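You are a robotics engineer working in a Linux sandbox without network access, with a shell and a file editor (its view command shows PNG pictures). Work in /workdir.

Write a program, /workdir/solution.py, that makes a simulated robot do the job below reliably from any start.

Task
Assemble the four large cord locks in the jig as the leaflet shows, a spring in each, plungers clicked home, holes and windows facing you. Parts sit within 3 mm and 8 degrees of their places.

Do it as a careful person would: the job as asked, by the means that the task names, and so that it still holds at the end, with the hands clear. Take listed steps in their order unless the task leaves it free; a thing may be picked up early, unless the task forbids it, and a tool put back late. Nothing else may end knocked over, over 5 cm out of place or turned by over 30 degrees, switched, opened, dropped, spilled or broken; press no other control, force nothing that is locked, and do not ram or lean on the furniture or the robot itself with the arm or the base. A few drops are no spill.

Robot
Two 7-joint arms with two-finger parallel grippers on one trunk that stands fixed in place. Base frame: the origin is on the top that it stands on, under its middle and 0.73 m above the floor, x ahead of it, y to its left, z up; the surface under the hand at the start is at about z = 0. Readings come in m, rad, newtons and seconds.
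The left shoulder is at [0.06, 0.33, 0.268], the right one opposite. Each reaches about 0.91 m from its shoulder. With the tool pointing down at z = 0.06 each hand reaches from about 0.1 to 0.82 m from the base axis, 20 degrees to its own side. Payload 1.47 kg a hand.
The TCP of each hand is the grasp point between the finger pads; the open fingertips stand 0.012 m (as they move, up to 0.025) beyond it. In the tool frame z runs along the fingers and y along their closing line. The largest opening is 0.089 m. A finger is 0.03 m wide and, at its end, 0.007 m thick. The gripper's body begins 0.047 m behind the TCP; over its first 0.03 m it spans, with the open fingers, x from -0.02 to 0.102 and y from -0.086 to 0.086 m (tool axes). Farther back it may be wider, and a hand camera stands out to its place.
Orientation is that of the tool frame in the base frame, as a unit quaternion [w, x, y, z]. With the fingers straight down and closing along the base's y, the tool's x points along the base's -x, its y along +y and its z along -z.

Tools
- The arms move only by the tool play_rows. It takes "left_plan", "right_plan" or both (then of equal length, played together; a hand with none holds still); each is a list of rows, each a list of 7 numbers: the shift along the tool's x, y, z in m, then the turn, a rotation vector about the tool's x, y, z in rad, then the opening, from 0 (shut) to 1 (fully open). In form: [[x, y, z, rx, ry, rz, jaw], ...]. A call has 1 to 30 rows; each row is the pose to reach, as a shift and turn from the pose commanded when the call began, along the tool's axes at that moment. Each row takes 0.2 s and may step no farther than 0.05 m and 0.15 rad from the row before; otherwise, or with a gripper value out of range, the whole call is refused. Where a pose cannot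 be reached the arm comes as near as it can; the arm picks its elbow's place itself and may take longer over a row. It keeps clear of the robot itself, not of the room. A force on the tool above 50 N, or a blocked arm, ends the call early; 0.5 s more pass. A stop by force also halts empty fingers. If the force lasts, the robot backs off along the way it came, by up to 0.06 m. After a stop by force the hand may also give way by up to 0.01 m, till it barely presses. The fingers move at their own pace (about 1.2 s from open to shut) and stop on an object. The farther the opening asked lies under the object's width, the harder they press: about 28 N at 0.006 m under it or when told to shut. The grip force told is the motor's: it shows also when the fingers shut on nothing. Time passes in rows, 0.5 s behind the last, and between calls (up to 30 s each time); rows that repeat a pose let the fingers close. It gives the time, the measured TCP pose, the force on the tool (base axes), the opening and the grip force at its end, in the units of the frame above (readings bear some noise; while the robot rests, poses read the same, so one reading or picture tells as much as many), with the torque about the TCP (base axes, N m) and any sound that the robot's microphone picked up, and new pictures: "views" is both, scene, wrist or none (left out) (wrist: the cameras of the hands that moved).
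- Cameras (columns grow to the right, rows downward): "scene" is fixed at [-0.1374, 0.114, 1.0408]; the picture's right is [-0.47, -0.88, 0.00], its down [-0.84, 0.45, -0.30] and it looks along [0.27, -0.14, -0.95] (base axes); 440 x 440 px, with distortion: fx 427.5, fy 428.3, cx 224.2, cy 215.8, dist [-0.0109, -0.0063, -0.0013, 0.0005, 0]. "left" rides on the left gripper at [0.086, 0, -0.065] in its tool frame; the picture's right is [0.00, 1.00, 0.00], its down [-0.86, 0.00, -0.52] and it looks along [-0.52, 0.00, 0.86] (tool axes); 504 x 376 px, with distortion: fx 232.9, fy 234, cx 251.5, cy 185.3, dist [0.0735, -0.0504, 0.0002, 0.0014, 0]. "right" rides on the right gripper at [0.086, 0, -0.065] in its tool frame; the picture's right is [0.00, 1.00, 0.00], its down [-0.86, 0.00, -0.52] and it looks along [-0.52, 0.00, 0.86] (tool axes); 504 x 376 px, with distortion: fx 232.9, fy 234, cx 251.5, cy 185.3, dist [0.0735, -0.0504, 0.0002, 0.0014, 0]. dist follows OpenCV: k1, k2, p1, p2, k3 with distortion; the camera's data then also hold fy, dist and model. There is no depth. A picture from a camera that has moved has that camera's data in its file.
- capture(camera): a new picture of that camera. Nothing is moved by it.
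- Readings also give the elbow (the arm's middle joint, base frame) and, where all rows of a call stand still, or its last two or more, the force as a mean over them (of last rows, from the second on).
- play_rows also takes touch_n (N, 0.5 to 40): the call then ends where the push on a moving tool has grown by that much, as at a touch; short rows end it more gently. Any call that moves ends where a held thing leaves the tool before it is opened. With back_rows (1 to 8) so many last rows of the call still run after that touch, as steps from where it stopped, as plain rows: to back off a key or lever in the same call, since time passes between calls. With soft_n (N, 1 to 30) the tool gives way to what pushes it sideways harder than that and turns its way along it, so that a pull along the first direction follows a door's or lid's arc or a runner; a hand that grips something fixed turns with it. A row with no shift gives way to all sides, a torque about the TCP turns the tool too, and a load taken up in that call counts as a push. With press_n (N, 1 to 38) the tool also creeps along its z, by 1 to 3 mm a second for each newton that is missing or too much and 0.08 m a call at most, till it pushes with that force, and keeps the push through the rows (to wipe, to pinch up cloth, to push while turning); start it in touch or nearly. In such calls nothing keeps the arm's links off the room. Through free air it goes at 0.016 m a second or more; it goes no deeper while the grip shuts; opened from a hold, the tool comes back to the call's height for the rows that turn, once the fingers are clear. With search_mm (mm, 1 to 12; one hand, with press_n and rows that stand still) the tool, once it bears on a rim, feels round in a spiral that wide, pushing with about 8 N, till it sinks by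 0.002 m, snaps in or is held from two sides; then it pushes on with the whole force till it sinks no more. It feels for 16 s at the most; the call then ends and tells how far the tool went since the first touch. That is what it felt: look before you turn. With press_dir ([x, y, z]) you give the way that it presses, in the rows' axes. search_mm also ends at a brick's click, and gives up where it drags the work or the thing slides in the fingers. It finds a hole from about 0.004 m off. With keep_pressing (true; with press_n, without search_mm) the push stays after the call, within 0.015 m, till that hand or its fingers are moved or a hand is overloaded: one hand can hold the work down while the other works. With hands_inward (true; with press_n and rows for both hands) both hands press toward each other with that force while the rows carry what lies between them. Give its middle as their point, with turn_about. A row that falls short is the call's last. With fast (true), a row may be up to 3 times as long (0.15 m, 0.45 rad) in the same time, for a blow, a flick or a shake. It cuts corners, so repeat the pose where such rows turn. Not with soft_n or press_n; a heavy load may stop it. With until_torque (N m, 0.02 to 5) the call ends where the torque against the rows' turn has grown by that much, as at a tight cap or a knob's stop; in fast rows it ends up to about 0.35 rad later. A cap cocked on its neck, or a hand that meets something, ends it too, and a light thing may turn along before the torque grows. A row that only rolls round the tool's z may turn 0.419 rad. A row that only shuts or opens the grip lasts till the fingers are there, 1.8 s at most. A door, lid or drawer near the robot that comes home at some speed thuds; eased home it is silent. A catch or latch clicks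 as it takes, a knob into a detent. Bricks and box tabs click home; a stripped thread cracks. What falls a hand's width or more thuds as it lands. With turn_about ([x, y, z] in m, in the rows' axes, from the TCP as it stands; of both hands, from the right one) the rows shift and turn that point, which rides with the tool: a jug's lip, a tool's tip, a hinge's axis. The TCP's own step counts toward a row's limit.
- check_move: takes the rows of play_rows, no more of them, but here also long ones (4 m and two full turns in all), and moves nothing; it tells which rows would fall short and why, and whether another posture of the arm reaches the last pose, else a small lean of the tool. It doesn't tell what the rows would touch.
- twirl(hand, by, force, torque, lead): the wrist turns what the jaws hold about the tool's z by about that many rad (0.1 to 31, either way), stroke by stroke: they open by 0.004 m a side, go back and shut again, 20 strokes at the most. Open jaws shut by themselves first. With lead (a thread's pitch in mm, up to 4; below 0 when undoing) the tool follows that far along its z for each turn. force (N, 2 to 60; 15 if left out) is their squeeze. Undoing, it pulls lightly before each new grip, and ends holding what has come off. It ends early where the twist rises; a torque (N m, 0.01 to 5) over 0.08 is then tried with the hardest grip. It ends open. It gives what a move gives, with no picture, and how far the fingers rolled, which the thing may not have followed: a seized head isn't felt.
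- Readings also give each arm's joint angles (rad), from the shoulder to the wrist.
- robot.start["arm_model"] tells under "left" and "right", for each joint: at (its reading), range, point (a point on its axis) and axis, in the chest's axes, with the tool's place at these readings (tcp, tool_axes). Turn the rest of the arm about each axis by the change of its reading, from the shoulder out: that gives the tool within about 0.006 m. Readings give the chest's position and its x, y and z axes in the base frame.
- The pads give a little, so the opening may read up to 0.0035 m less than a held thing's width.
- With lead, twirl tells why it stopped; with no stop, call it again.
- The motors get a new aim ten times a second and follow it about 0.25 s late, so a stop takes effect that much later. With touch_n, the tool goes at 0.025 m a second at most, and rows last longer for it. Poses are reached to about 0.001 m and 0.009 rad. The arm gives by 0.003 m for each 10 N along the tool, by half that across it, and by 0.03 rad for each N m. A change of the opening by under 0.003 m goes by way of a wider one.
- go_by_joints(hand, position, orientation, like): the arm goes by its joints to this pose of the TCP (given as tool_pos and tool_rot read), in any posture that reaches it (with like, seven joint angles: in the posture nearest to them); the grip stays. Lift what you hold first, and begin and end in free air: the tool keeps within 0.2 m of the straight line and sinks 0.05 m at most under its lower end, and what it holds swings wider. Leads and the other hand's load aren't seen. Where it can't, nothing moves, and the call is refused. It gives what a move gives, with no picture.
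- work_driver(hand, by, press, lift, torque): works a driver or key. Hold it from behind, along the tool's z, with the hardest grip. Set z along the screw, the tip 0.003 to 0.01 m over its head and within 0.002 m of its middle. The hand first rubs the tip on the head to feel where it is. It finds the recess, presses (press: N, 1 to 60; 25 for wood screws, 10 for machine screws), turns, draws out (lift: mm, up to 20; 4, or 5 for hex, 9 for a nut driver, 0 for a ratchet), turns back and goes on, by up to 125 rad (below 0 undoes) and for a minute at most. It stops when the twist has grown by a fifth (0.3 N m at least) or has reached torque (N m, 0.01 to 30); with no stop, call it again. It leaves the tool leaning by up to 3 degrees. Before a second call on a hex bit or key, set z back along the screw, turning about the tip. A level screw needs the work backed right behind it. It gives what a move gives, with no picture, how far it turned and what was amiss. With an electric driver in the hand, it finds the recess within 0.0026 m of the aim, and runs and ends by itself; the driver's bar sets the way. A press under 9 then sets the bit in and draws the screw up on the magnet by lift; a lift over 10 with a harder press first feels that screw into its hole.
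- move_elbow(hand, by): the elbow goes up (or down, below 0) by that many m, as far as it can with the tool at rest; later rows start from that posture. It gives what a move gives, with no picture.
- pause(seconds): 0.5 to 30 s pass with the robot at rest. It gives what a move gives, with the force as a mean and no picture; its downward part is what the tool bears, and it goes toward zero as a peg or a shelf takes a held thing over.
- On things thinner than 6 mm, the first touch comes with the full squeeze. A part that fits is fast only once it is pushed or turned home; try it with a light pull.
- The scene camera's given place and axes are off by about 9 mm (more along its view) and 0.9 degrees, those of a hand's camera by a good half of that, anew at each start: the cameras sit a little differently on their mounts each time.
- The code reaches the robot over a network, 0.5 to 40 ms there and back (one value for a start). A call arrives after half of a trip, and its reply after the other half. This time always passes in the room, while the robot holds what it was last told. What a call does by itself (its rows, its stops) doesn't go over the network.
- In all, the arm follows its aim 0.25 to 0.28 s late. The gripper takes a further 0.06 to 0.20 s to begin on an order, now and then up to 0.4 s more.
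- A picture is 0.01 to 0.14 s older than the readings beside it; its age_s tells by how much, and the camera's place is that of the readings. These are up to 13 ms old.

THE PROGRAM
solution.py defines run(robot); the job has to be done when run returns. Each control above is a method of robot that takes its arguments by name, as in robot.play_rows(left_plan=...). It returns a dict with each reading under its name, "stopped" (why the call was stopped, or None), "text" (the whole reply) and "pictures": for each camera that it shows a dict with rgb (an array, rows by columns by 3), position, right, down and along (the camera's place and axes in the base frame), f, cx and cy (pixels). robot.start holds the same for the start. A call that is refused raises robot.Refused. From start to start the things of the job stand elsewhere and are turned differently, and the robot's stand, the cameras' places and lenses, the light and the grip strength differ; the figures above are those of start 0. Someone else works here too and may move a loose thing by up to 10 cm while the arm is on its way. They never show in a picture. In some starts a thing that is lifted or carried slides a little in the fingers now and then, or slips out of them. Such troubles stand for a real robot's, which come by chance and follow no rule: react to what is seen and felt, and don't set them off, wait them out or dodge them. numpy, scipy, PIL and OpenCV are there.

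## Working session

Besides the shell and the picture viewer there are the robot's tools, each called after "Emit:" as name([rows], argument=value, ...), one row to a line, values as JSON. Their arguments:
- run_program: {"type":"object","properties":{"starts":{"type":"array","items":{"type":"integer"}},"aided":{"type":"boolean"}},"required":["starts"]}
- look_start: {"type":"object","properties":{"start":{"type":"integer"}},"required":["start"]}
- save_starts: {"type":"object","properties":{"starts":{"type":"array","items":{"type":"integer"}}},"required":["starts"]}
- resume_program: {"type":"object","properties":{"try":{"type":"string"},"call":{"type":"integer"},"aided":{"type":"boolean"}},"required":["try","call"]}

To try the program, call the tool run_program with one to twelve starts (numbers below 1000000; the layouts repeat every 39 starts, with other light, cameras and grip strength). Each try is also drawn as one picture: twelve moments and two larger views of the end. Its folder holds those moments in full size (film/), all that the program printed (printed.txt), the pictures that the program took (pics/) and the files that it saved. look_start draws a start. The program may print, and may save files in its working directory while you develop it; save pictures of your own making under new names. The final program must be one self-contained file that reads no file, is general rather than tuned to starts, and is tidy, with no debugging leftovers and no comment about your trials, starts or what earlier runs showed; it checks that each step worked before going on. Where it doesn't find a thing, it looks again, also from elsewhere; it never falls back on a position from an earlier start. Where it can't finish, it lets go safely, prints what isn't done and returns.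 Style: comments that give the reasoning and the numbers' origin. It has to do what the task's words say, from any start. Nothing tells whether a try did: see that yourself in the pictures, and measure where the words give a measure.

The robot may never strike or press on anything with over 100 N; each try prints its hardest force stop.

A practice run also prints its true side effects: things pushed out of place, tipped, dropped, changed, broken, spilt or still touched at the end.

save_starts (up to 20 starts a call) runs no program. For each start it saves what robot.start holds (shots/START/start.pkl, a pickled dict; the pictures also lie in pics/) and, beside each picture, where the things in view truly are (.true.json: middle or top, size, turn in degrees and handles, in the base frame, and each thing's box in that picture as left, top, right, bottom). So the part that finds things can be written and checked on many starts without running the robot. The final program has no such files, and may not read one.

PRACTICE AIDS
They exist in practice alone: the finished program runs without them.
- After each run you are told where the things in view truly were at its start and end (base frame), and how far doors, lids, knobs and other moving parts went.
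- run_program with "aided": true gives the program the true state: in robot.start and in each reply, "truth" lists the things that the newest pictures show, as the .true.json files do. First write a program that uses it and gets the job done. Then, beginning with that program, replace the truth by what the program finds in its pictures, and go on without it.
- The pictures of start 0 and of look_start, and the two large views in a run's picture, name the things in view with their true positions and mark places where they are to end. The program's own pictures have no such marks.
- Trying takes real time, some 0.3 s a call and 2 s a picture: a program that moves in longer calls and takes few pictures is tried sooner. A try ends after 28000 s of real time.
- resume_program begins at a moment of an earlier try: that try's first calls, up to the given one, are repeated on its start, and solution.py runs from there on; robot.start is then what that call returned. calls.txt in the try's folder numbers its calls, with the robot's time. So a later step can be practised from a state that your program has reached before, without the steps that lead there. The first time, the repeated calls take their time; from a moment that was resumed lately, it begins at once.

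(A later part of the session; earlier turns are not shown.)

Emit:
run_program(starts=[122,124,126,127,131,134,136,137,138,178,140,141], aided=true)

```text
start 122: the program ran to its end; ended at 1050 s after 445 calls; force stops 0; side effects: none; picture: runs/029_start122/film.png
truly, at the start (base frame, m): large lock shell middle [0.267, 0.258, 0.011], turned 37.0 degrees; lock spring middle [0.364, 0.325, 0.007], turned -102.0 degrees; large lock shell middle [0.415, 0.138, 0.011], turned 58.0 degrees; lock spring middle [0.218, 0.205, 0.007], turned 24.0 degrees; large lock shell middle [0.201, 0.104, 0.011], turned 101.0 degrees; large lock shell middle [0.108, 0.072, 0.011], turned -100.0 degrees; large lock plunger middle [0.227, -0.002, 0.01], turned -22.0 degrees; large lock plunger middle [0.367, -0.072, 0.01], turned 62.0 degrees; large lock plunger middle [0.21, -0.118, 0.01], turned -9.0 degrees; large lock plunger middle [0.36, -0.03, 0.01], turned -152.0 degrees; cord lock leaflet middle [0.554, 0.07, 0.133], turned -90.0 degrees; stock carton middle [0.585, 0.353, 0.147], turned -85.0 degrees; spring block middle [0.36, 0.07, 0.006], turned -90.0 degrees; stock carton middle [0.585, 0.347, 0.105], turned -89.0 degrees; stock carton middle [0.585, 0.353, 0.063], turned -93.0 degrees; cord spool middle [0.575, -0.2, 0.038], turned -160.0 degrees
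truly, at the end (base frame, m): large lock shell middle [0.266, 0.045, 0.026], turned 90.0 degrees; large lock shell middle [0.264, 0.096, 0.026], turned -93.0 degrees; large lock shell middle [0.265, 0.144, 0.026], turned 90.0 degrees; large lock shell middle [0.265, -0.006, 0.026], turned 90.0 degrees; lock spring middle [0.266, 0.045, 0.024], turned 174.0 degrees; large lock plunger middle [0.265, 0.144, 0.037], turned 89.0 degrees; large lock plunger middle [0.265, -0.006, 0.037], turned 90.0 degrees; large lock plunger middle [0.266, 0.045, 0.037], turned 90.0 degrees; large lock plunger middle [0.264, 0.096, 0.037], turned 91.0 degrees; buckle leaflet middle [0.554, -0.63, 0.133], turned -90.0 degrees; stock carton middle [0.585, 0.353, 0.147], turned -85.0 degrees; blue buckle body middle [0.376, -0.393, 0.006], turned -84.0 degrees; black buckle body middle [0.294, -0.392, 0.007], turned -82.0 degrees; stock carton middle [0.585, 0.347, 0.105], turned -89.0 degrees; red buckle body middle [0.203, -0.392, 0.006], turned -80.0 degrees; cord spool middle [0.555, -0.355, 0.038], turned -52.0 degrees
SPRING 1 upright [2]
SPRING 4 leans [45]
SPRING 4 leans [45]
The spring in shell 4 leans; rocking the shell.
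Setback: the beige shell is not where it was.
The spring in shell 4 leans; rocking the shell.
All four locks are assembled.

start 124: the program ran to its end; ended at 930 s after 396 calls; force stops 0; side effects: none; picture: runs/029_start124/film.png
truly, at the start (base frame, m): large lock shell middle [0.313, 0.671, 0.011], turned -15.0 degrees; large lock shell middle [0.297, 0.175, 0.011], turned -58.0 degrees; large lock shell middle [0.384, 0.642, 0.011], turned -136.0 degrees; lock spring middle [0.407, 0.281, 0.007], turned 24.0 degrees; large lock shell middle [0.217, 0.4, 0.011], turned -71.0 degrees; large lock plunger middle [0.32, 0.125, 0.01], turned 141.0 degrees; large lock plunger middle [0.446, 0.24, 0.01], turned 33.0 degrees; large lock plunger middle [0.458, 0.478, 0.01], turned -103.0 degrees; large lock plunger middle [0.16, 0.208, 0.01], turned -67.0 degrees; cord spool middle [0.605, -0.055, 0.038], turned -52.0 degrees; blue buckle body middle [0.426, -0.093, 0.006], turned -84.0 degrees; yellow buckle body middle [0.344, -0.02, 0.006], turned -104.0 degrees; cord spool middle [0.625, 0.1, 0.038], turned -160.0 degrees; black buckle body middle [0.344, -0.092, 0.007], turned -82.0 degrees; cord spool middle [0.665, 0.02, 0.038], turned -104.0 degrees; green buckle body middle [0.263, -0.017, 0.006], turned -95.0 degrees
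truly, at the end (base frame, m): large lock shell middle [0.316, 0.345, 0.026], turned -89.0 degrees; lock spring middle [0.315, 0.345, 0.024], turned -138.0 degrees; large lock shell middle [0.316, 0.295, 0.026], turned -87.0 degrees; large lock shell middle [0.313, 0.395, 0.026], turned -89.0 degrees; large lock plunger middle [0.316, 0.345, 0.037], turned -90.0 degrees; large lock plunger middle [0.316, 0.295, 0.037], turned 90.0 degrees; stock carton middle [0.635, 0.653, 0.147], turned -85.0 degrees; stock carton middle [0.635, 0.647, 0.105], turned -89.0 degrees; spring block middle [0.41, 0.37, 0.006], turned -90.0 degrees; cord lock leaflet middle [0.599, 0.374, 0.133], turned -89.0 degrees
SPRING 2 leans [35]
SPRING 2 leans [35]
The spring in shell 2 leans; rocking the shell.
SPRING 3 leans [21]
SPRING 3 leans [21]
The spring in shell 3 leans; rocking the shell.
All four locks are assembled.

start 126: the program ran to its end; ended at 1048 s after 455 calls; force stops 0; side effects: none; picture: runs/029_start126/film.png
truly, at the start (base frame, m): large lock shell middle [0.191, 0.511, 0.011], turned 149.0 degrees; lock spring middle [0.194, 0.288, 0.007], turned 99.0 degrees; large lock shell middle [0.344, 0.522, 0.011], turned 129.0 degrees; lock spring middle [0.191, 0.185, 0.007], turned -69.0 degrees; large lock shell middle [0.336, 0.435, 0.011], turned 83.0 degrees; large lock shell middle [0.27, 0.487, 0.011], turned 172.0 degrees; large lock plunger middle [0.382, -0.077, 0.01], turned -22.0 degrees; large lock plunger middle [0.205, 0.35, 0.01], turned -53.0 degrees; large lock plunger middle [0.466, 0.289, 0.01], turned 64.0 degrees; large lock plunger middle [0.48, -0.083, 0.01], turned -49.0 degrees; cord spool middle [0.625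, -0.05, 0.038], turned -160.0 degrees; cord lock leaflet middle [0.604, 0.22, 0.133], turned -90.0 degrees; stock carton middle [0.635, 0.503, 0.147], turned -85.0 degrees; spring block middle [0.41, 0.22, 0.006], turned -90.0 degrees; cord spool middle [0.665, -0.13, 0.038], turned -104.0 degrees; yellow buckle body middle [0.344, -0.17, 0.006], turned -104.0 degrees
truly, at the end (base frame, m): large lock shell middle [0.316, 0.196, 0.026], turned 90.0 degrees; large lock shell middle [0.315, 0.144, 0.026], turned 86.0 degrees; large lock shell middle [0.315, 0.295, 0.026], turned 90.0 degrees; lock spring middle [0.316, 0.196, 0.024], turned -68.0 degrees; large lock shell middle [0.315, 0.244, 0.026], turned 90.0 degrees; large lock plunger middle [0.316, 0.196, 0.037], turned -88.0 degrees; large lock plunger middle [0.315, 0.244, 0.037], turned -90.0 degrees; large lock plunger middle [0.315, 0.295, 0.037], turned -91.0 degrees; large lock plunger middle [0.315, 0.144, 0.037], turned -90.0 degrees; stock carton middle [0.635, 0.503, 0.147], turned -85.0 degrees; buckle leaflet middle [0.604, -0.48, 0.133], turned -90.0 degrees; stock carton middle [0.635, 0.497, 0.105], turned -89.0 degrees; stock carton middle [0.635, 0.503, 0.063], turned -93.0 degrees; stock carton middle [0.635, 0.497, 0.021], turned -88.0 degrees
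Setback: the black shell slipped out of the fingers.
SPRING 2 leans [38]
SPRING 2 leans [38]
The spring in shell 2 leans; rocking the shell.
SPRING 4 leans [0]
SPRING 4 leans [0]
The spring in shell 4 leans; rocking the shell.
The beige shell in nest 4 is turned by -5 degrees; turning it back.
Setback: the plunger does not enter shell 4.
All four locks are assembled.

start 127: the program ran to its end; ended at 1019 s after 422 calls; force stops 0; side effects: none; picture: runs/029_start127/film.png
truly, at the start (base frame, m): large lock shell middle [0.21, 0.368, 0.011], turned -47.0 degrees; lock spring middle [0.319, -0.042, 0.007], turned -145.0 degrees; lock spring middle [0.227, 0.083, 0.007], turned -117.0 degrees; large lock shell middle [0.381, 0.221, 0.011], turned -175.0 degrees; lock spring middle [0.374, -0.075, 0.007], turned -137.0 degrees; lock spring middle [0.215, 0.109, 0.007], turned 79.0 degrees; large lock plunger middle [0.224, -0.101, 0.01], turned 8.0 degrees; large lock plunger middle [0.29, -0.13, 0.01], turned -36.0 degrees; large lock plunger middle [0.319, 0.109, 0.01], turned -9.0 degrees; large lock plunger middle [0.211, -0.026, 0.01], turned -107.0 degrees; cord lock leaflet middle [0.548, 0.063, 0.133], turned -90.0 degrees; stock carton middle [0.585, 0.353, 0.147], turned -85.0 degrees; stock carton middle [0.585, 0.347, 0.105], turned -89.0 degrees; spring block middle [0.36, 0.07, 0.006], turned -90.0 degrees; cord spool middle [0.575, -0.2, 0.038], turned -160.0 degrees; stock carton middle [0.585, 0.353, 0.063], turned -93.0 degrees
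truly, at the end (base frame, m): large lock shell middle [0.265, 0.046, 0.026], turned -91.0 degrees; large lock shell middle [0.266, -0.006, 0.026], turned 93.0 degrees; large lock shell middle [0.265, 0.145, 0.026], turned -89.0 degrees; lock spring middle [0.265, 0.046, 0.024], turned -90.0 degrees; large lock shell middle [0.266, 0.095, 0.026], turned -90.0 degrees; large lock plunger middle [0.265, 0.046, 0.037], turned 89.0 degrees; large lock plunger middle [0.266, -0.006, 0.037], turned -89.0 degrees; large lock plunger middle [0.265, 0.145, 0.037], turned 88.0 degrees; large lock plunger middle [0.266, 0.095, 0.037], turned 90.0 degrees; buckle leaflet middle [0.554, -0.63, 0.133], turned -90.0 degrees; stock carton middle [0.585, 0.353, 0.147], turned -85.0 degrees; blue buckle body middle [0.376, -0.393, 0.006], turned -84.0 degrees; black buckle body middle [0.294, -0.392, 0.007], turned -82.0 degrees; stock carton middle [0.585, 0.347, 0.105], turned -89.0 degrees; red buckle body middle [0.203, -0.392, 0.006], turned -80.0 degrees; stock carton middle [0.585, 0.353, 0.063], turned -93.0 degrees
SPRING 1 leans [25]
SPRING 1 leans [25]
The spring in shell 1 leans; rocking the shell.
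solution.py:26: RuntimeWarning: invalid value encountered in divide
  return v / np.linalg.norm(v, axis=-1, keepdims=True)
Setback: the steel spring is not where it was.
Setback: the steel spring is not where it was.
All four locks are assembled.

start 131: the program ran to its end; ended at 978 s after 417 calls; force stops 0; side effects: none; picture: runs/029_start131/film.png
truly, at the start (base frame, m): large lock shell middle [0.235, 0.54, 0.011], turned 54.0 degrees; lock spring middle [0.339, 0.242, 0.007], turned -85.0 degrees; large lock shell middle [0.394, 0.585, 0.011], turned 57.0 degrees; large lock shell middle [0.258, 0.372, 0.011], turned 113.0 degrees; lock spring middle [0.352, 0.277, 0.007], turned -76.0 degrees; large lock shell middle [0.204, 0.637, 0.011], turned -29.0 degrees; large lock plunger middle [0.392, 0.234, 0.01], turned -172.0 degrees; large lock plunger middle [0.25, 0.286, 0.01], turned -16.0 degrees; large lock plunger middle [0.404, 0.151, 0.01], turned 6.0 degrees; large lock plunger middle [0.209, 0.208, 0.01], turned 59.0 degrees; yellow buckle body middle [0.344, 0.03, 0.006], turned -104.0 degrees; spring block middle [0.41, 0.42, 0.006], turned -90.0 degrees; black buckle body middle [0.344, -0.042, 0.007], turned -82.0 degrees; blue buckle body middle [0.426, -0.043, 0.006], turned -84.0 degrees; cord lock leaflet middle [0.608, 0.424, 0.133], turned -90.0 degrees; green buckle body middle [0.263, 0.033, 0.006], turned -95.0 degrees
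truly, at the end (base frame, m): large lock shell middle [0.316, 0.395, 0.026], turned 89.0 degrees; large lock shell middle [0.314, 0.445, 0.026], turned -90.0 degrees; lock spring middle [0.316, 0.395, 0.024], turned 140.0 degrees; large lock shell middle [0.315, 0.495, 0.026], turned -90.0 degrees; large lock shell middle [0.315, 0.344, 0.026], turned -90.0 degrees; large lock plunger middle [0.315, 0.495, 0.037], turned 91.0 degrees; large lock plunger middle [0.314, 0.445, 0.037], turned -90.0 degrees; large lock plunger middle [0.316, 0.395, 0.037], turned -89.0 degrees; large lock plunger middle [0.315, 0.344, 0.037], turned 89.0 degrees; stock carton middle [0.635, 0.703, 0.147], turned -85.0 degrees; stock carton middle [0.635, 0.697, 0.105], turned -89.0 degrees; spring block middle [0.41, 0.42, 0.006], turned -90.0 degrees; stock carton middle [0.635, 0.703, 0.063], turned -93.0 degrees; cord lock leaflet middle [0.608, 0.424, 0.133], turned -90.0 degrees; stock carton middle [0.635, 0.697, 0.021], turned -88.0 degrees
SPRING 1 leans [31]
SPRING 1 leans [31]
The spring in shell 1 leans; rocking the shell.
Setback: the black plunger slipped out of the fingers.
Setback: there is no plunger in nest 4.
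All four locks are assembled.

start 134: the program ran to its end; ended at 844 s after 362 calls; force stops 0; side effects: none; picture: runs/029_start134/film.png
truly, at the start (base frame, m): large lock shell middle [0.201, 0.239, 0.011], turned -88.0 degrees; large lock shell middle [0.206, 0.303, 0.011], turned 83.0 degrees; large lock shell middle [0.231, 0.401, 0.011], turned -5.0 degrees; lock spring middle [0.334, -0.174, 0.007], turned -21.0 degrees; large lock shell middle [0.278, 0.275, 0.011], turned 144.0 degrees; large lock plunger middle [0.294, -0.085, 0.01], turned -65.0 degrees; large lock plunger middle [0.375, 0.214, 0.01], turned 56.0 degrees; large lock plunger middle [0.308, 0.141, 0.01], turned 61.0 degrees; large lock plunger middle [0.189, -0.071, 0.01], turned 74.0 degrees; cord lock leaflet middle [0.557, 0.068, 0.133], turned -90.0 degrees; stock carton middle [0.585, 0.353, 0.147], turned -85.0 degrees; stock carton middle [0.585, 0.347, 0.105], turned -89.0 degrees; spring block middle [0.36, 0.07, 0.006], turned -90.0 degrees; stock carton middle [0.585, 0.353, 0.063], turned -93.0 degrees; cord spool middle [0.575, -0.2, 0.038], turned -160.0 degrees; stock carton middle [0.585, 0.347, 0.021], turned -88.0 degrees
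truly, at the end (base frame, m): large lock shell middle [0.265, 0.144, 0.026], turned -88.0 degrees; lock spring middle [0.267, 0.045, 0.024], turned -122.0 degrees; large lock shell middle [0.265, -0.004, 0.026], turned 90.0 degrees; large lock shell middle [0.266, 0.045, 0.026], turned -89.0 degrees; large lock shell middle [0.265, 0.095, 0.026], turned 90.0 degrees; large lock plunger middle [0.265, 0.144, 0.037], turned 90.0 degrees; large lock plunger middle [0.265, -0.004, 0.037], turned 90.0 degrees; large lock plunger middle [0.266, 0.045, 0.037], turned -92.0 degrees; large lock plunger middle [0.265, 0.095, 0.037], turned -89.0 degrees; buckle leaflet middle [0.554, -0.63, 0.133], turned -90.0 degrees; stock carton middle [0.585, 0.353, 0.147], turned -85.0 degrees; black buckle body middle [0.294, -0.392, 0.007], turned -82.0 degrees; stock carton middle [0.585, 0.347, 0.105], turned -89.0 degrees; red buckle body middle [0.203, -0.392, 0.006], turned -80.0 degrees; stock carton middle [0.585, 0.353, 0.063], turned -93.0 degrees
Setback: the black shell slipped out of the fingers.
All four locks are assembled.

start 136: the program ran to its end; ended at 820 s after 350 calls; force stops 0; side effects: none; picture: runs/029_start136/film.png
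truly, at the start (base frame, m): large lock shell middle [0.207, 0.334, 0.011], turned 77.0 degrees; large lock shell middle [0.223, 0.232, 0.011], turned 110.0 degrees; large lock shell middle [0.218, -0.118, 0.011], turned 132.0 degrees; large lock shell middle [0.363, 0.34, 0.011], turned -83.0 degrees; large lock plunger middle [0.221, 0.041, 0.01], turned 54.0 degrees; large lock plunger middle [0.393, -0.048, 0.01], turned 51.0 degrees; large lock plunger middle [0.182, 0.095, 0.01], turned -128.0 degrees; large lock plunger middle [0.164, 0.036, 0.01], turned 80.0 degrees; cord lock leaflet middle [0.55, 0.075, 0.133], turned -91.0 degrees; stock carton middle [0.585, 0.353, 0.147], turned -85.0 degrees; spring block middle [0.36, 0.07, 0.006], turned -90.0 degrees; stock carton middle [0.585, 0.347, 0.105], turned -89.0 degrees; cord spool middle [0.575, -0.2, 0.038], turned -160.0 degrees; stock carton middle [0.585, 0.353, 0.063], turned -93.0 degrees; stock carton middle [0.585, 0.347, 0.021], turned -88.0 degrees; cord spool middle [0.615, -0.28, 0.038], turned -104.0 degrees
truly, at the end (base frame, m): large lock shell middle [0.264, 0.145, 0.026], turned 90.0 degrees; large lock shell middle [0.265, 0.095, 0.026], turned 91.0 degrees; large lock shell middle [0.265, 0.044, 0.026], turned 90.0 degrees; lock spring middle [0.265, 0.044, 0.024], turned -80.0 degrees; large lock shell middle [0.265, -0.006, 0.026], turned 90.0 degrees; large lock plunger middle [0.264, 0.145, 0.037], turned 90.0 degrees; large lock plunger middle [0.265, -0.006, 0.037], turned 90.0 degrees; large lock plunger middle [0.265, 0.044, 0.037], turned -91.0 degrees; large lock plunger middle [0.265, 0.095, 0.037], turned -90.0 degrees; buckle leaflet middle [0.554, -0.63,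 0.133], turned -90.0 degrees; blue buckle body middle [0.376, -0.393, 0.006], turned -84.0 degrees; stock carton middle [0.585, 0.353, 0.147], turned -85.0 degrees; black buckle body middle [0.294, -0.392, 0.007], turned -82.0 degrees; stock carton middle [0.585, 0.347, 0.105], turned -89.0 degrees; red buckle body middle [0.203, -0.392, 0.006], turned -80.0 degrees; stock carton middle [0.585, 0.353, 0.063], turned -93.0 degrees
SPRING 1 upright [2]
SPRING 4 leans [40]
SPRING 4 leans [40]
The spring in shell 4 leans; rocking the shell.
All four locks are assembled.

start 137: the program ran to its end; ended at 799 s after 330 calls; force stops 0; side effects: none; picture: runs/029_start137/film.png
truly, at the start (base frame, m): large lock shell middle [0.327, 0.338, 0.011], turned 84.0 degrees; lock spring middle [0.376, 0.078, 0.007], turned 159.0 degrees; large lock shell middle [0.437, 0.321, 0.011], turned -47.0 degrees; lock spring middle [0.39, 0.22, 0.007], turned -175.0 degrees; large lock shell middle [0.403, 0.258, 0.011], turned 57.0 degrees; large lock shell middle [0.229, 0.065, 0.011], turned -91.0 degrees; lock spring middle [0.385, -0.146, 0.007], turned -140.0 degrees; large lock plunger middle [0.338, -0.075, 0.01], turned -152.0 degrees; large lock plunger middle [0.35, 0.283, 0.01], turned -26.0 degrees; large lock plunger middle [0.143, 0.184, 0.01], turned 66.0 degrees; large lock plunger middle [0.31, -0.111, 0.01], turned 20.0 degrees; cord lock leaflet middle [0.604, 0.12, 0.133], turned -90.0 degrees; spring block middle [0.41, 0.12, 0.006], turned -90.0 degrees; cord spool middle [0.625, -0.15, 0.038], turned -160.0 degrees; stock carton middle [0.635, 0.403, 0.147], turned -85.0 degrees; stock carton middle [0.635, 0.397, 0.105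], turned -89.0 degrees
truly, at the end (base frame, m): large lock shell middle [0.314, 0.096, 0.026], turned 90.0 degrees; large lock shell middle [0.313, 0.045, 0.026], turned -91.0 degrees; large lock shell middle [0.316, 0.194, 0.026], turned -89.0 degrees; large lock shell middle [0.315, 0.146, 0.026], turned -91.0 degrees; lock spring middle [0.314, 0.096, 0.024], turned 19.0 degrees; large lock plunger middle [0.314, 0.096, 0.037], turned 90.0 degrees; large lock plunger middle [0.315, 0.146, 0.037], turned 89.0 degrees; large lock plunger middle [0.316, 0.194, 0.037], turned -91.0 degrees; large lock plunger middle [0.314, 0.045, 0.037], turned 91.0 degrees; buckle leaflet middle [0.604, -0.58, 0.133], turned -90.0 degrees; stock carton middle [0.635, 0.403, 0.147], turned -85.0 degrees; stock carton middle [0.635, 0.397, 0.105], turned -89.0 degrees; blue buckle body middle [0.426, -0.343, 0.006], turned -84.0 degrees; stock carton middle [0.635, 0.403, 0.063], turned -93.0 degrees; red buckle body middle [0.253, -0.342, 0.006], turned -80.0 degrees
All four locks are assembled.

start 138: the program ran to its end; ended at 1713 s after 762 calls; force stops 0; side effects: none; picture: runs/029_start138/film.png
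truly, at the start (base frame, m): large lock shell middle [0.326, 0.422, 0.011], turned -18.0 degrees; large lock shell middle [0.278, 0.517, 0.011], turned -37.0 degrees; large lock shell middle [0.249, 0.586, 0.011], turned 169.0 degrees; large lock shell middle [0.413, 0.623, 0.011], turned -140.0 degrees; lock spring middle [0.317, 0.135, 0.007], turned 10.0 degrees; large lock plunger middle [0.194, 0.384, 0.01], turned 94.0 degrees; large lock plunger middle [0.402, 0.307, 0.01], turned 32.0 degrees; large lock plunger middle [0.203, 0.312, 0.01], turned 77.0 degrees; large lock plunger middle [0.219, 0.144, 0.01], turned 63.0 degrees; cord spool middle [0.575, 0.05, 0.038], turned -160.0 degrees; cord spool middle [0.615, -0.03, 0.038], turned -104.0 degrees; cord spool middle [0.555, -0.105, 0.038], turned -52.0 degrees; blue buckle body middle [0.376, -0.143, 0.006], turned -84.0 degrees; yellow buckle body middle [0.294, -0.07, 0.006], turned -104.0 degrees; cord lock leaflet middle [0.554, 0.32, 0.133], turned -90.0 degrees; black buckle body middle [0.294, -0.142, 0.007], turned -82.0 degrees
truly, at the end (base frame, m): large lock shell middle [0.266, 0.395, 0.026], turned -92.0 degrees; lock spring middle [0.302, 0.293, 0.003], turned -137.0 degrees; large lock shell middle [0.267, 0.345, 0.026], turned -90.0 degrees; lock spring middle [0.267, 0.345, 0.024], turned 138.0 degrees; large lock shell middle [0.264, 0.295, 0.026], turned 89.0 degrees; large lock shell middle [0.266, 0.246, 0.026], turned -90.0 degrees; large lock plunger middle [0.264, 0.295, 0.037], turned 90.0 degrees; large lock plunger middle [0.267, 0.345, 0.037], turned -91.0 degrees; large lock plunger middle [0.266, 0.395, 0.037], turned 91.0 degrees; large lock plunger middle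 [0.219, 0.144, 0.01], turned 63.0 degrees; buckle leaflet middle [0.554, -0.38, 0.133], turned -90.0 degrees; cord lock leaflet middle [0.554, 0.32, 0.133], turned -90.0 degrees; spring block middle [0.36, 0.32, 0.006], turned -90.0 degrees
Setback: no steel spring is to be seen.
Not done: the spring of lock 4, the plunger of lock 4.

start 178: the program ran to its end; ended at 1083 s after 880 calls; force stops 0; side effects: none; picture: runs/029_start178/film.png
truly, at the start (base frame, m): large lock shell middle [0.677, -0.388, 0.011], turned -119.0 degrees; lock spring middle [0.266, -0.394, 0.007], turned 110.0 degrees; large lock shell middle [0.542, -0.459, 0.011], turned 84.0 degrees; lock spring middle [0.431, -0.372, 0.007], turned -105.0 degrees; large lock shell middle [0.419, -0.507, 0.011], turned -115.0 degrees; large lock shell middle [0.456, -0.323, 0.011], turned 128.0 degrees; lock spring middle [0.537, -0.391, 0.007], turned -90.0 degrees; large lock plunger middle [0.346, -0.262, 0.01], turned -160.0 degrees; large lock plunger middle [0.573, -0.271, 0.01], turned -13.0 degrees; large lock plunger middle [0.456, -0.396, 0.01], turned 131.0 degrees; large lock plunger middle [0.313, -0.295, 0.01], turned -9.0 degrees; cord lock leaflet middle [0.224, -0.653, 0.133], turned 134.0 degrees; spring block middle [0.361, -0.516, 0.006], turned 135.0 degrees; green buckle body middle [0.191, -0.138, 0.006], turned 130.0 degrees; red buckle body middle [0.145, -0.079, 0.006], turned 145.0 degrees; stock carton middle [0.402, -0.875, 0.147], turned 140.0 degrees
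truly, at the end (base frame, m): large lock shell middle [0.411, -0.431, 0.026], turned -45.0 degrees; large lock shell middle [0.446, -0.467, 0.026], turned -45.0 degrees; lock spring middle [0.482, -0.502, 0.024], turned 0.0 degrees; large lock shell middle [0.482, -0.502, 0.026], turned 135.0 degrees; large lock shell middle [0.373, -0.396, 0.026], turned 137.0 degrees; lock spring middle [0.446, -0.466, 0.024], turned 145.0 degrees; large lock plunger middle [0.411, -0.431, 0.037], turned -45.0 degrees; large lock plunger middle [0.373, -0.396, 0.037], turned 133.0 degrees; large lock plunger middle [0.482, -0.502, 0.037], turned 135.0 degrees; large lock plunger middle [0.446, -0.467, 0.037], turned 135.0 degrees; cord lock leaflet middle [0.224, -0.653, 0.133], turned 134.0 degrees; stock carton middle [0.402, -0.875, 0.147], turned 140.0 degrees; stock carton middle [0.397, -0.871, 0.105], turned 136.0 degrees; spring block middle [0.361, -0.516, 0.006], turned 135.0 degrees; stock carton middle [0.402, -0.875, 0.063], turned 132.0 degrees; stock carton middle [0.397, -0.871, 0.021], turned 137.0 degrees
SPRING 4 leans [27]
SPRING 4 leans [27]
The spring in shell 4 leans; rocking the shell.
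All four locks are assembled.

start 140: the program ran to its end; ended at 930 s after 394 calls; force stops 0; side effects: none; picture: runs/029_start140/film.png
truly, at the start (base frame, m): large lock shell middle [0.273, 0.455, 0.011], turned -171.0 degrees; lock spring middle [0.443, 0.2, 0.007], turned 175.0 degrees; large lock shell middle [0.425, 0.602, 0.011], turned 111.0 degrees; lock spring middle [0.254, 0.354, 0.007], turned -114.0 degrees; large lock shell middle [0.22, 0.448, 0.011], turned 95.0 degrees; large lock shell middle [0.457, 0.38, 0.011], turned 84.0 degrees; large lock plunger middle [0.317, 0.179, 0.01], turned -136.0 degrees; large lock plunger middle [0.226, 0.295, 0.01], turned -35.0 degrees; large lock plunger middle [0.368, 0.147, 0.01], turned -169.0 degrees; large lock plunger middle [0.278, 0.211, 0.01], turned 158.0 degrees; spring block middle [0.41, 0.37, 0.006], turned -90.0 degrees; stock carton middle [0.635, 0.653, 0.147], turned -85.0 degrees; yellow buckle body middle [0.344, -0.02, 0.006], turned -104.0 degrees; cord lock leaflet middle [0.604, 0.37, 0.133], turned -90.0 degrees; stock carton middle [0.635, 0.647, 0.105], turned -89.0 degrees; green buckle body middle [0.263, -0.017, 0.006], turned -95.0 degrees
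truly, at the end (base frame, m): large lock shell middle [0.314, 0.344, 0.026], turned -88.0 degrees; lock spring middle [0.314, 0.344, 0.024], turned 165.0 degrees; large lock shell middle [0.315, 0.295, 0.026], turned 89.0 degrees; large lock shell middle [0.315, 0.443, 0.026], turned 89.0 degrees; large lock shell middle [0.315, 0.395, 0.026], turned -90.0 degrees; large lock plunger middle [0.315, 0.443, 0.037], turned -90.0 degrees; large lock plunger middle [0.315, 0.295, 0.037], turned 91.0 degrees; large lock plunger middle [0.314, 0.345, 0.037], turned 90.0 degrees; large lock plunger middle [0.315, 0.395, 0.037], turned 90.0 degrees; stock carton middle [0.635, 0.653, 0.147], turned -85.0 degrees; stock carton middle [0.635, 0.647, 0.105], turned -89.0 degrees; stock carton middle [0.635, 0.653, 0.063], turned -93.0 degrees; stock carton middle [0.635, 0.647, 0.021], turned -88.0 degrees; spring block middle [0.41, 0.37, 0.006], turned -90.0 degrees; cord lock leaflet middle [0.604, 0.37, 0.133], turned -90.0 degrees
The black shell in nest 3 is turned by -49 degrees; turning it back.
SPRING 3 upright [2]
Setback: the steel spring slipped out of the fingers.
SPRING 4 upright [180]
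All four locks are assembled.

start 141: the program ran to its end; ended at 831 s after 361 calls; force stops 0; side effects: none; picture: runs/029_start141/film.png
truly, at the start (base frame, m): large lock shell middle [0.245, 0.386, 0.011], turned -89.0 degrees; large lock shell middle [0.4, 0.568, 0.011], turned 138.0 degrees; lock spring middle [0.216, 0.591, 0.007], turned -50.0 degrees; large lock shell middle [0.441, 0.482, 0.011], turned 122.0 degrees; large lock shell middle [0.165, 0.561, 0.011], turned -87.0 degrees; lock spring middle [0.309, 0.602, 0.007], turned -169.0 degrees; large lock plunger middle [0.431, 0.118, 0.01], turned 122.0 degrees; large lock plunger middle [0.31, 0.171, 0.01], turned -13.0 degrees; large lock plunger middle [0.158, 0.328, 0.01], turned -133.0 degrees; large lock plunger middle [0.275, 0.287, 0.01], turned -44.0 degrees; cord spool middle [0.605, -0.055, 0.038], turned -52.0 degrees; cord spool middle [0.625, 0.1, 0.038], turned -160.0 degrees; yellow buckle body middle [0.344, -0.02, 0.006], turned -104.0 degrees; blue buckle body middle [0.426, -0.093, 0.006], turned -84.0 degrees; cord spool middle [0.665, 0.02, 0.038], turned -104.0 degrees; black buckle body middle [0.344, -0.092, 0.007], turned -82.0 degrees
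truly, at the end (base frame, m): large lock shell middle [0.316, 0.445, 0.026], turned -90.0 degrees; large lock shell middle [0.315, 0.395, 0.026], turned 90.0 degrees; large lock shell middle [0.314, 0.344, 0.026], turned 89.0 degrees; large lock shell middle [0.313, 0.295, 0.026], turned 90.0 degrees; lock spring middle [0.314, 0.344, 0.024], turned -168.0 degrees; large lock plunger middle [0.314, 0.344, 0.037], turned -91.0 degrees; large lock plunger middle [0.313, 0.295, 0.037], turned 90.0 degrees; large lock plunger middle [0.316, 0.445, 0.037], turned -90.0 degrees; large lock plunger middle [0.315, 0.395, 0.037], turned -93.0 degrees; spring block middle [0.41, 0.37, 0.006], turned -90.0 degrees; cord lock leaflet middle [0.604, 0.37, 0.133], turned -90.0 degrees
All four locks are assembled.
```

```bash
cd /workdir; python ev.py 029_start138 | cut -c1-2500 | tail -22; cat m5.py
```

```text
P blsh(326.8,420.3)b12.1 blsh(324.,423.1)b7.7 blsh(327.9,423.3)b3.6 20:GRIP(l327,422,31,-139,0 o 0.027 g 13.5) 25:DO(l267,394,49,149,0)
 blsh(265.3,396.6)b10.5 blsh(265.2,395.2)b9.1 besh(276.4,516.7)b7.7 besh(278.1,518.)b10.2 37:GRIP(l280,518,31,-126,6 o 0.0268 g 15.4) 42:DO(l268,344,52,-180,6)
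 besh(264.2,345.2)b8.4 blsh(249.5,584.8)b13.7 blsh(249.3,586.2)b14.1 59:GRIP(l250,586,31,-103,6 o 0.0272 g 12.9) 64:DO(l268,294,50,180,6)
 blsh(264.4,296.)b12.0 blsh(265.1,295.4)b9.3 blsh(266.7,296.6)b12.8 besh(412.7,626.2)b3.4 besh(413.2,624.7)b6.8 81:GRIP(l412,624,31,131,-0 o 0.0274 g 13.7) 87:DO(l264,245,49,-180,0)
 besh(265.,246.9)b9.7 stsp(317.1,136.4)b5.1 stsp(316.7,137.5)b3.3 stsp(316.7,136.6)b5.7 99:GRIP(l316,135,32,90,0 o 0.0068 g 25.5) 103:DO(l266,396,74,180,-0)
 stsp(373.3,509.3)b5.6 stsp(373.5,508.5)b7.3 stsp(373.3,508.9)b7.7 116:GRIP(l374,509,32,-150,6 o 0.0068 g 26.0) 120:DO(l267,346,74,180,6)
 stsp(297.3,86.2)b6.1 stsp(296.5,84.4)b5.7 stsp(297.5,84.8)b6.3 132:GRIP(l298,84,32,180,6 o 0.0066 g 26.3) 136:DO(l265,295,75,180,6)
 stsp(306.1,289.2)b-0.7T stsp(301.4,290.5)b-0.5T stsp(300.,291.2)b-0.7T stsp(300.3,299.9)b-1.6T stsp(303.,288.)b-0.8T stsp(302.6,294.3)b1.3T NO NO NO NO blpl(201.4,311.9)b9.8 blpl(193.2,383.5)b12.0 bepl(402.1,308.6)b5.8 NO bepl(218.8,147.1)b12.3 NO NO NO NO NO stsp(301.2,291.)b-0.4T stsp(302.5,294.)b2.4T stsp(302.2,291.1)b-2.4T stsp(302.9,298.1)b-2.3T stsp(302.3,296.3)b-1.3T stsp(304.3,293.1)b-1.6T X*20 NO NO NO P P P NO P P blpl(202.6,315.3)b12.1T bepl(220.,147.6)b11.0 stsp(245.,207.9)b-2.4T NO bepl(402.,308.4)b8.0 blpl(192.8,383.4)b12.5 NO NO NO bepl(365.5,248.6)b-1.1T NO stsp(300.8,298.8)b-0.5T stsp(300.3,296.2)b-0.3T stsp(302.5,293.5)b-0.5T stsp(303.2,293.4)b-0.7T stsp(306.8,289.4)b1.1T stsp(303.3,295.)b-0.5T X*75 P X*10 bepl(218.,145.2)b11.0 P P X X blpl(202.7,314.2)b14.2 blpl(201.8,311.8)b9.7 blpl(193.2,383.8)b12.8 bepl(401.8,308.3)b5.6 NO NO NO NO bepl(365.4,248.1)b-2.5T blsh(282.5,307.3)b-0.9T NO 629:Setback: no steel spring is to be seen.
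 blpl(202.6,314.5)b12.4 blpl(201.9,313.4)b9.4 blpl(201.6,312.1)b9.4 blpl(202.6,313.8)b13.7 blpl(202.9,312.)b5.8 blpl(202.5,311.9)b5.8 645:GRIP(l212,308,36,155,25 o 0.0142 g 16.2) 650:DOWN(l351,192,37,125,25)
 blpl(193.3,383.5)b12.3 blpl(192.6,384.8)b13.2 blpl(193.,386.2)b12.6 blpl(194.9,382.9)b8.7 blpl(195.3,383.7)b7.8 blpl(193.9,382.6)b12.3 blpl(194.,384.7)b8.7 669:GRIP(l203,385,37,-177,25 o 0.0144 g 13.9) 675:DOWN(l254,498,38,163,25)
 blpl(345.,202.3)b12.6 blpl(345.,200.2)b10.5 blpl(345.8,198.4)b12.4 blpl(345.7,200.3)b8.7 blpl(345.7,200.5)b7.0 blpl(345.4,200.6)b12.7 694:GRIP(l346,199,39,123,-0 o 0.0142 g 15.4) 'snap' 702:DO(l267,395,66,167,-0)
 bepl(402.1,308.2)b7.1 bepl(404.7,307.3)b8.1 bepl(403.1,307.7)b4.2 bepl(402.3,307.9)b5.7 bepl(403.3,308.)b10.7 bepl(402.8,307.7)b8.6 721:GRIP(l402,309,37,-70,6 o 0.0142 g 16.3) 'snap' 730:DO(l269,345,65,167,6)
 blpl(244.2,500.8)b13.1 blpl(244.7,503.)b15.3 blpl(247.5,499.9)b12.5 blpl(246.4,501.8)b8.6 blpl(246.3,501.4)b8.9 746:GRIP(l248,500,38,-4,0 o 0.0137 g 15.5) 'snap' 755:DO(l268,296,65,11,-0)
 P
from ld import *
run,kind=sys.argv[1:3]; c=np.array([float(sys.argv[3]),float(sys.argv[4]),K[kind].height/2]); ims=[]; o=[]
for r,i,e in ents(run):
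    v=vw(e); b=bn(e); p=v.project(c)
    if v.in_frame(p,5) and np.linalg.norm(v.place-c)<0.3 and true_part(e,kind,c) and len(ims)<24:
        for n in b.nests: n.parts={}
        sc=Scene(v,b); q=sc.best(K[kind],c,.006); cand=sc.candidates(); k=[j for j,x in enumerate(cand) if sc.covers(q,x)]
        o.append(f"#{i} {e['cam'][0]} {e['tag'][-9:]} d{np.linalg.norm(v.place-c)*1000:.0f} b{q.belief:.1f} {q.colour} off{level_distance(q.centre,c)*1000:.0f} shows{int(sc.shows(q))}{int(sc.shows(q,.55))}{int(sc.within_range(c))} cand{k[:2]}")
        ims.append(label(crop(v,c,.04,200),i))
print('\n'.join(o))
while len(ims)%6: ims.append(0*ims[0])
cv2.imwrite('v/a.png',np.vstack([np.hstack(ims[i:i+6]) for i in range(0,len(ims),6)]))
```

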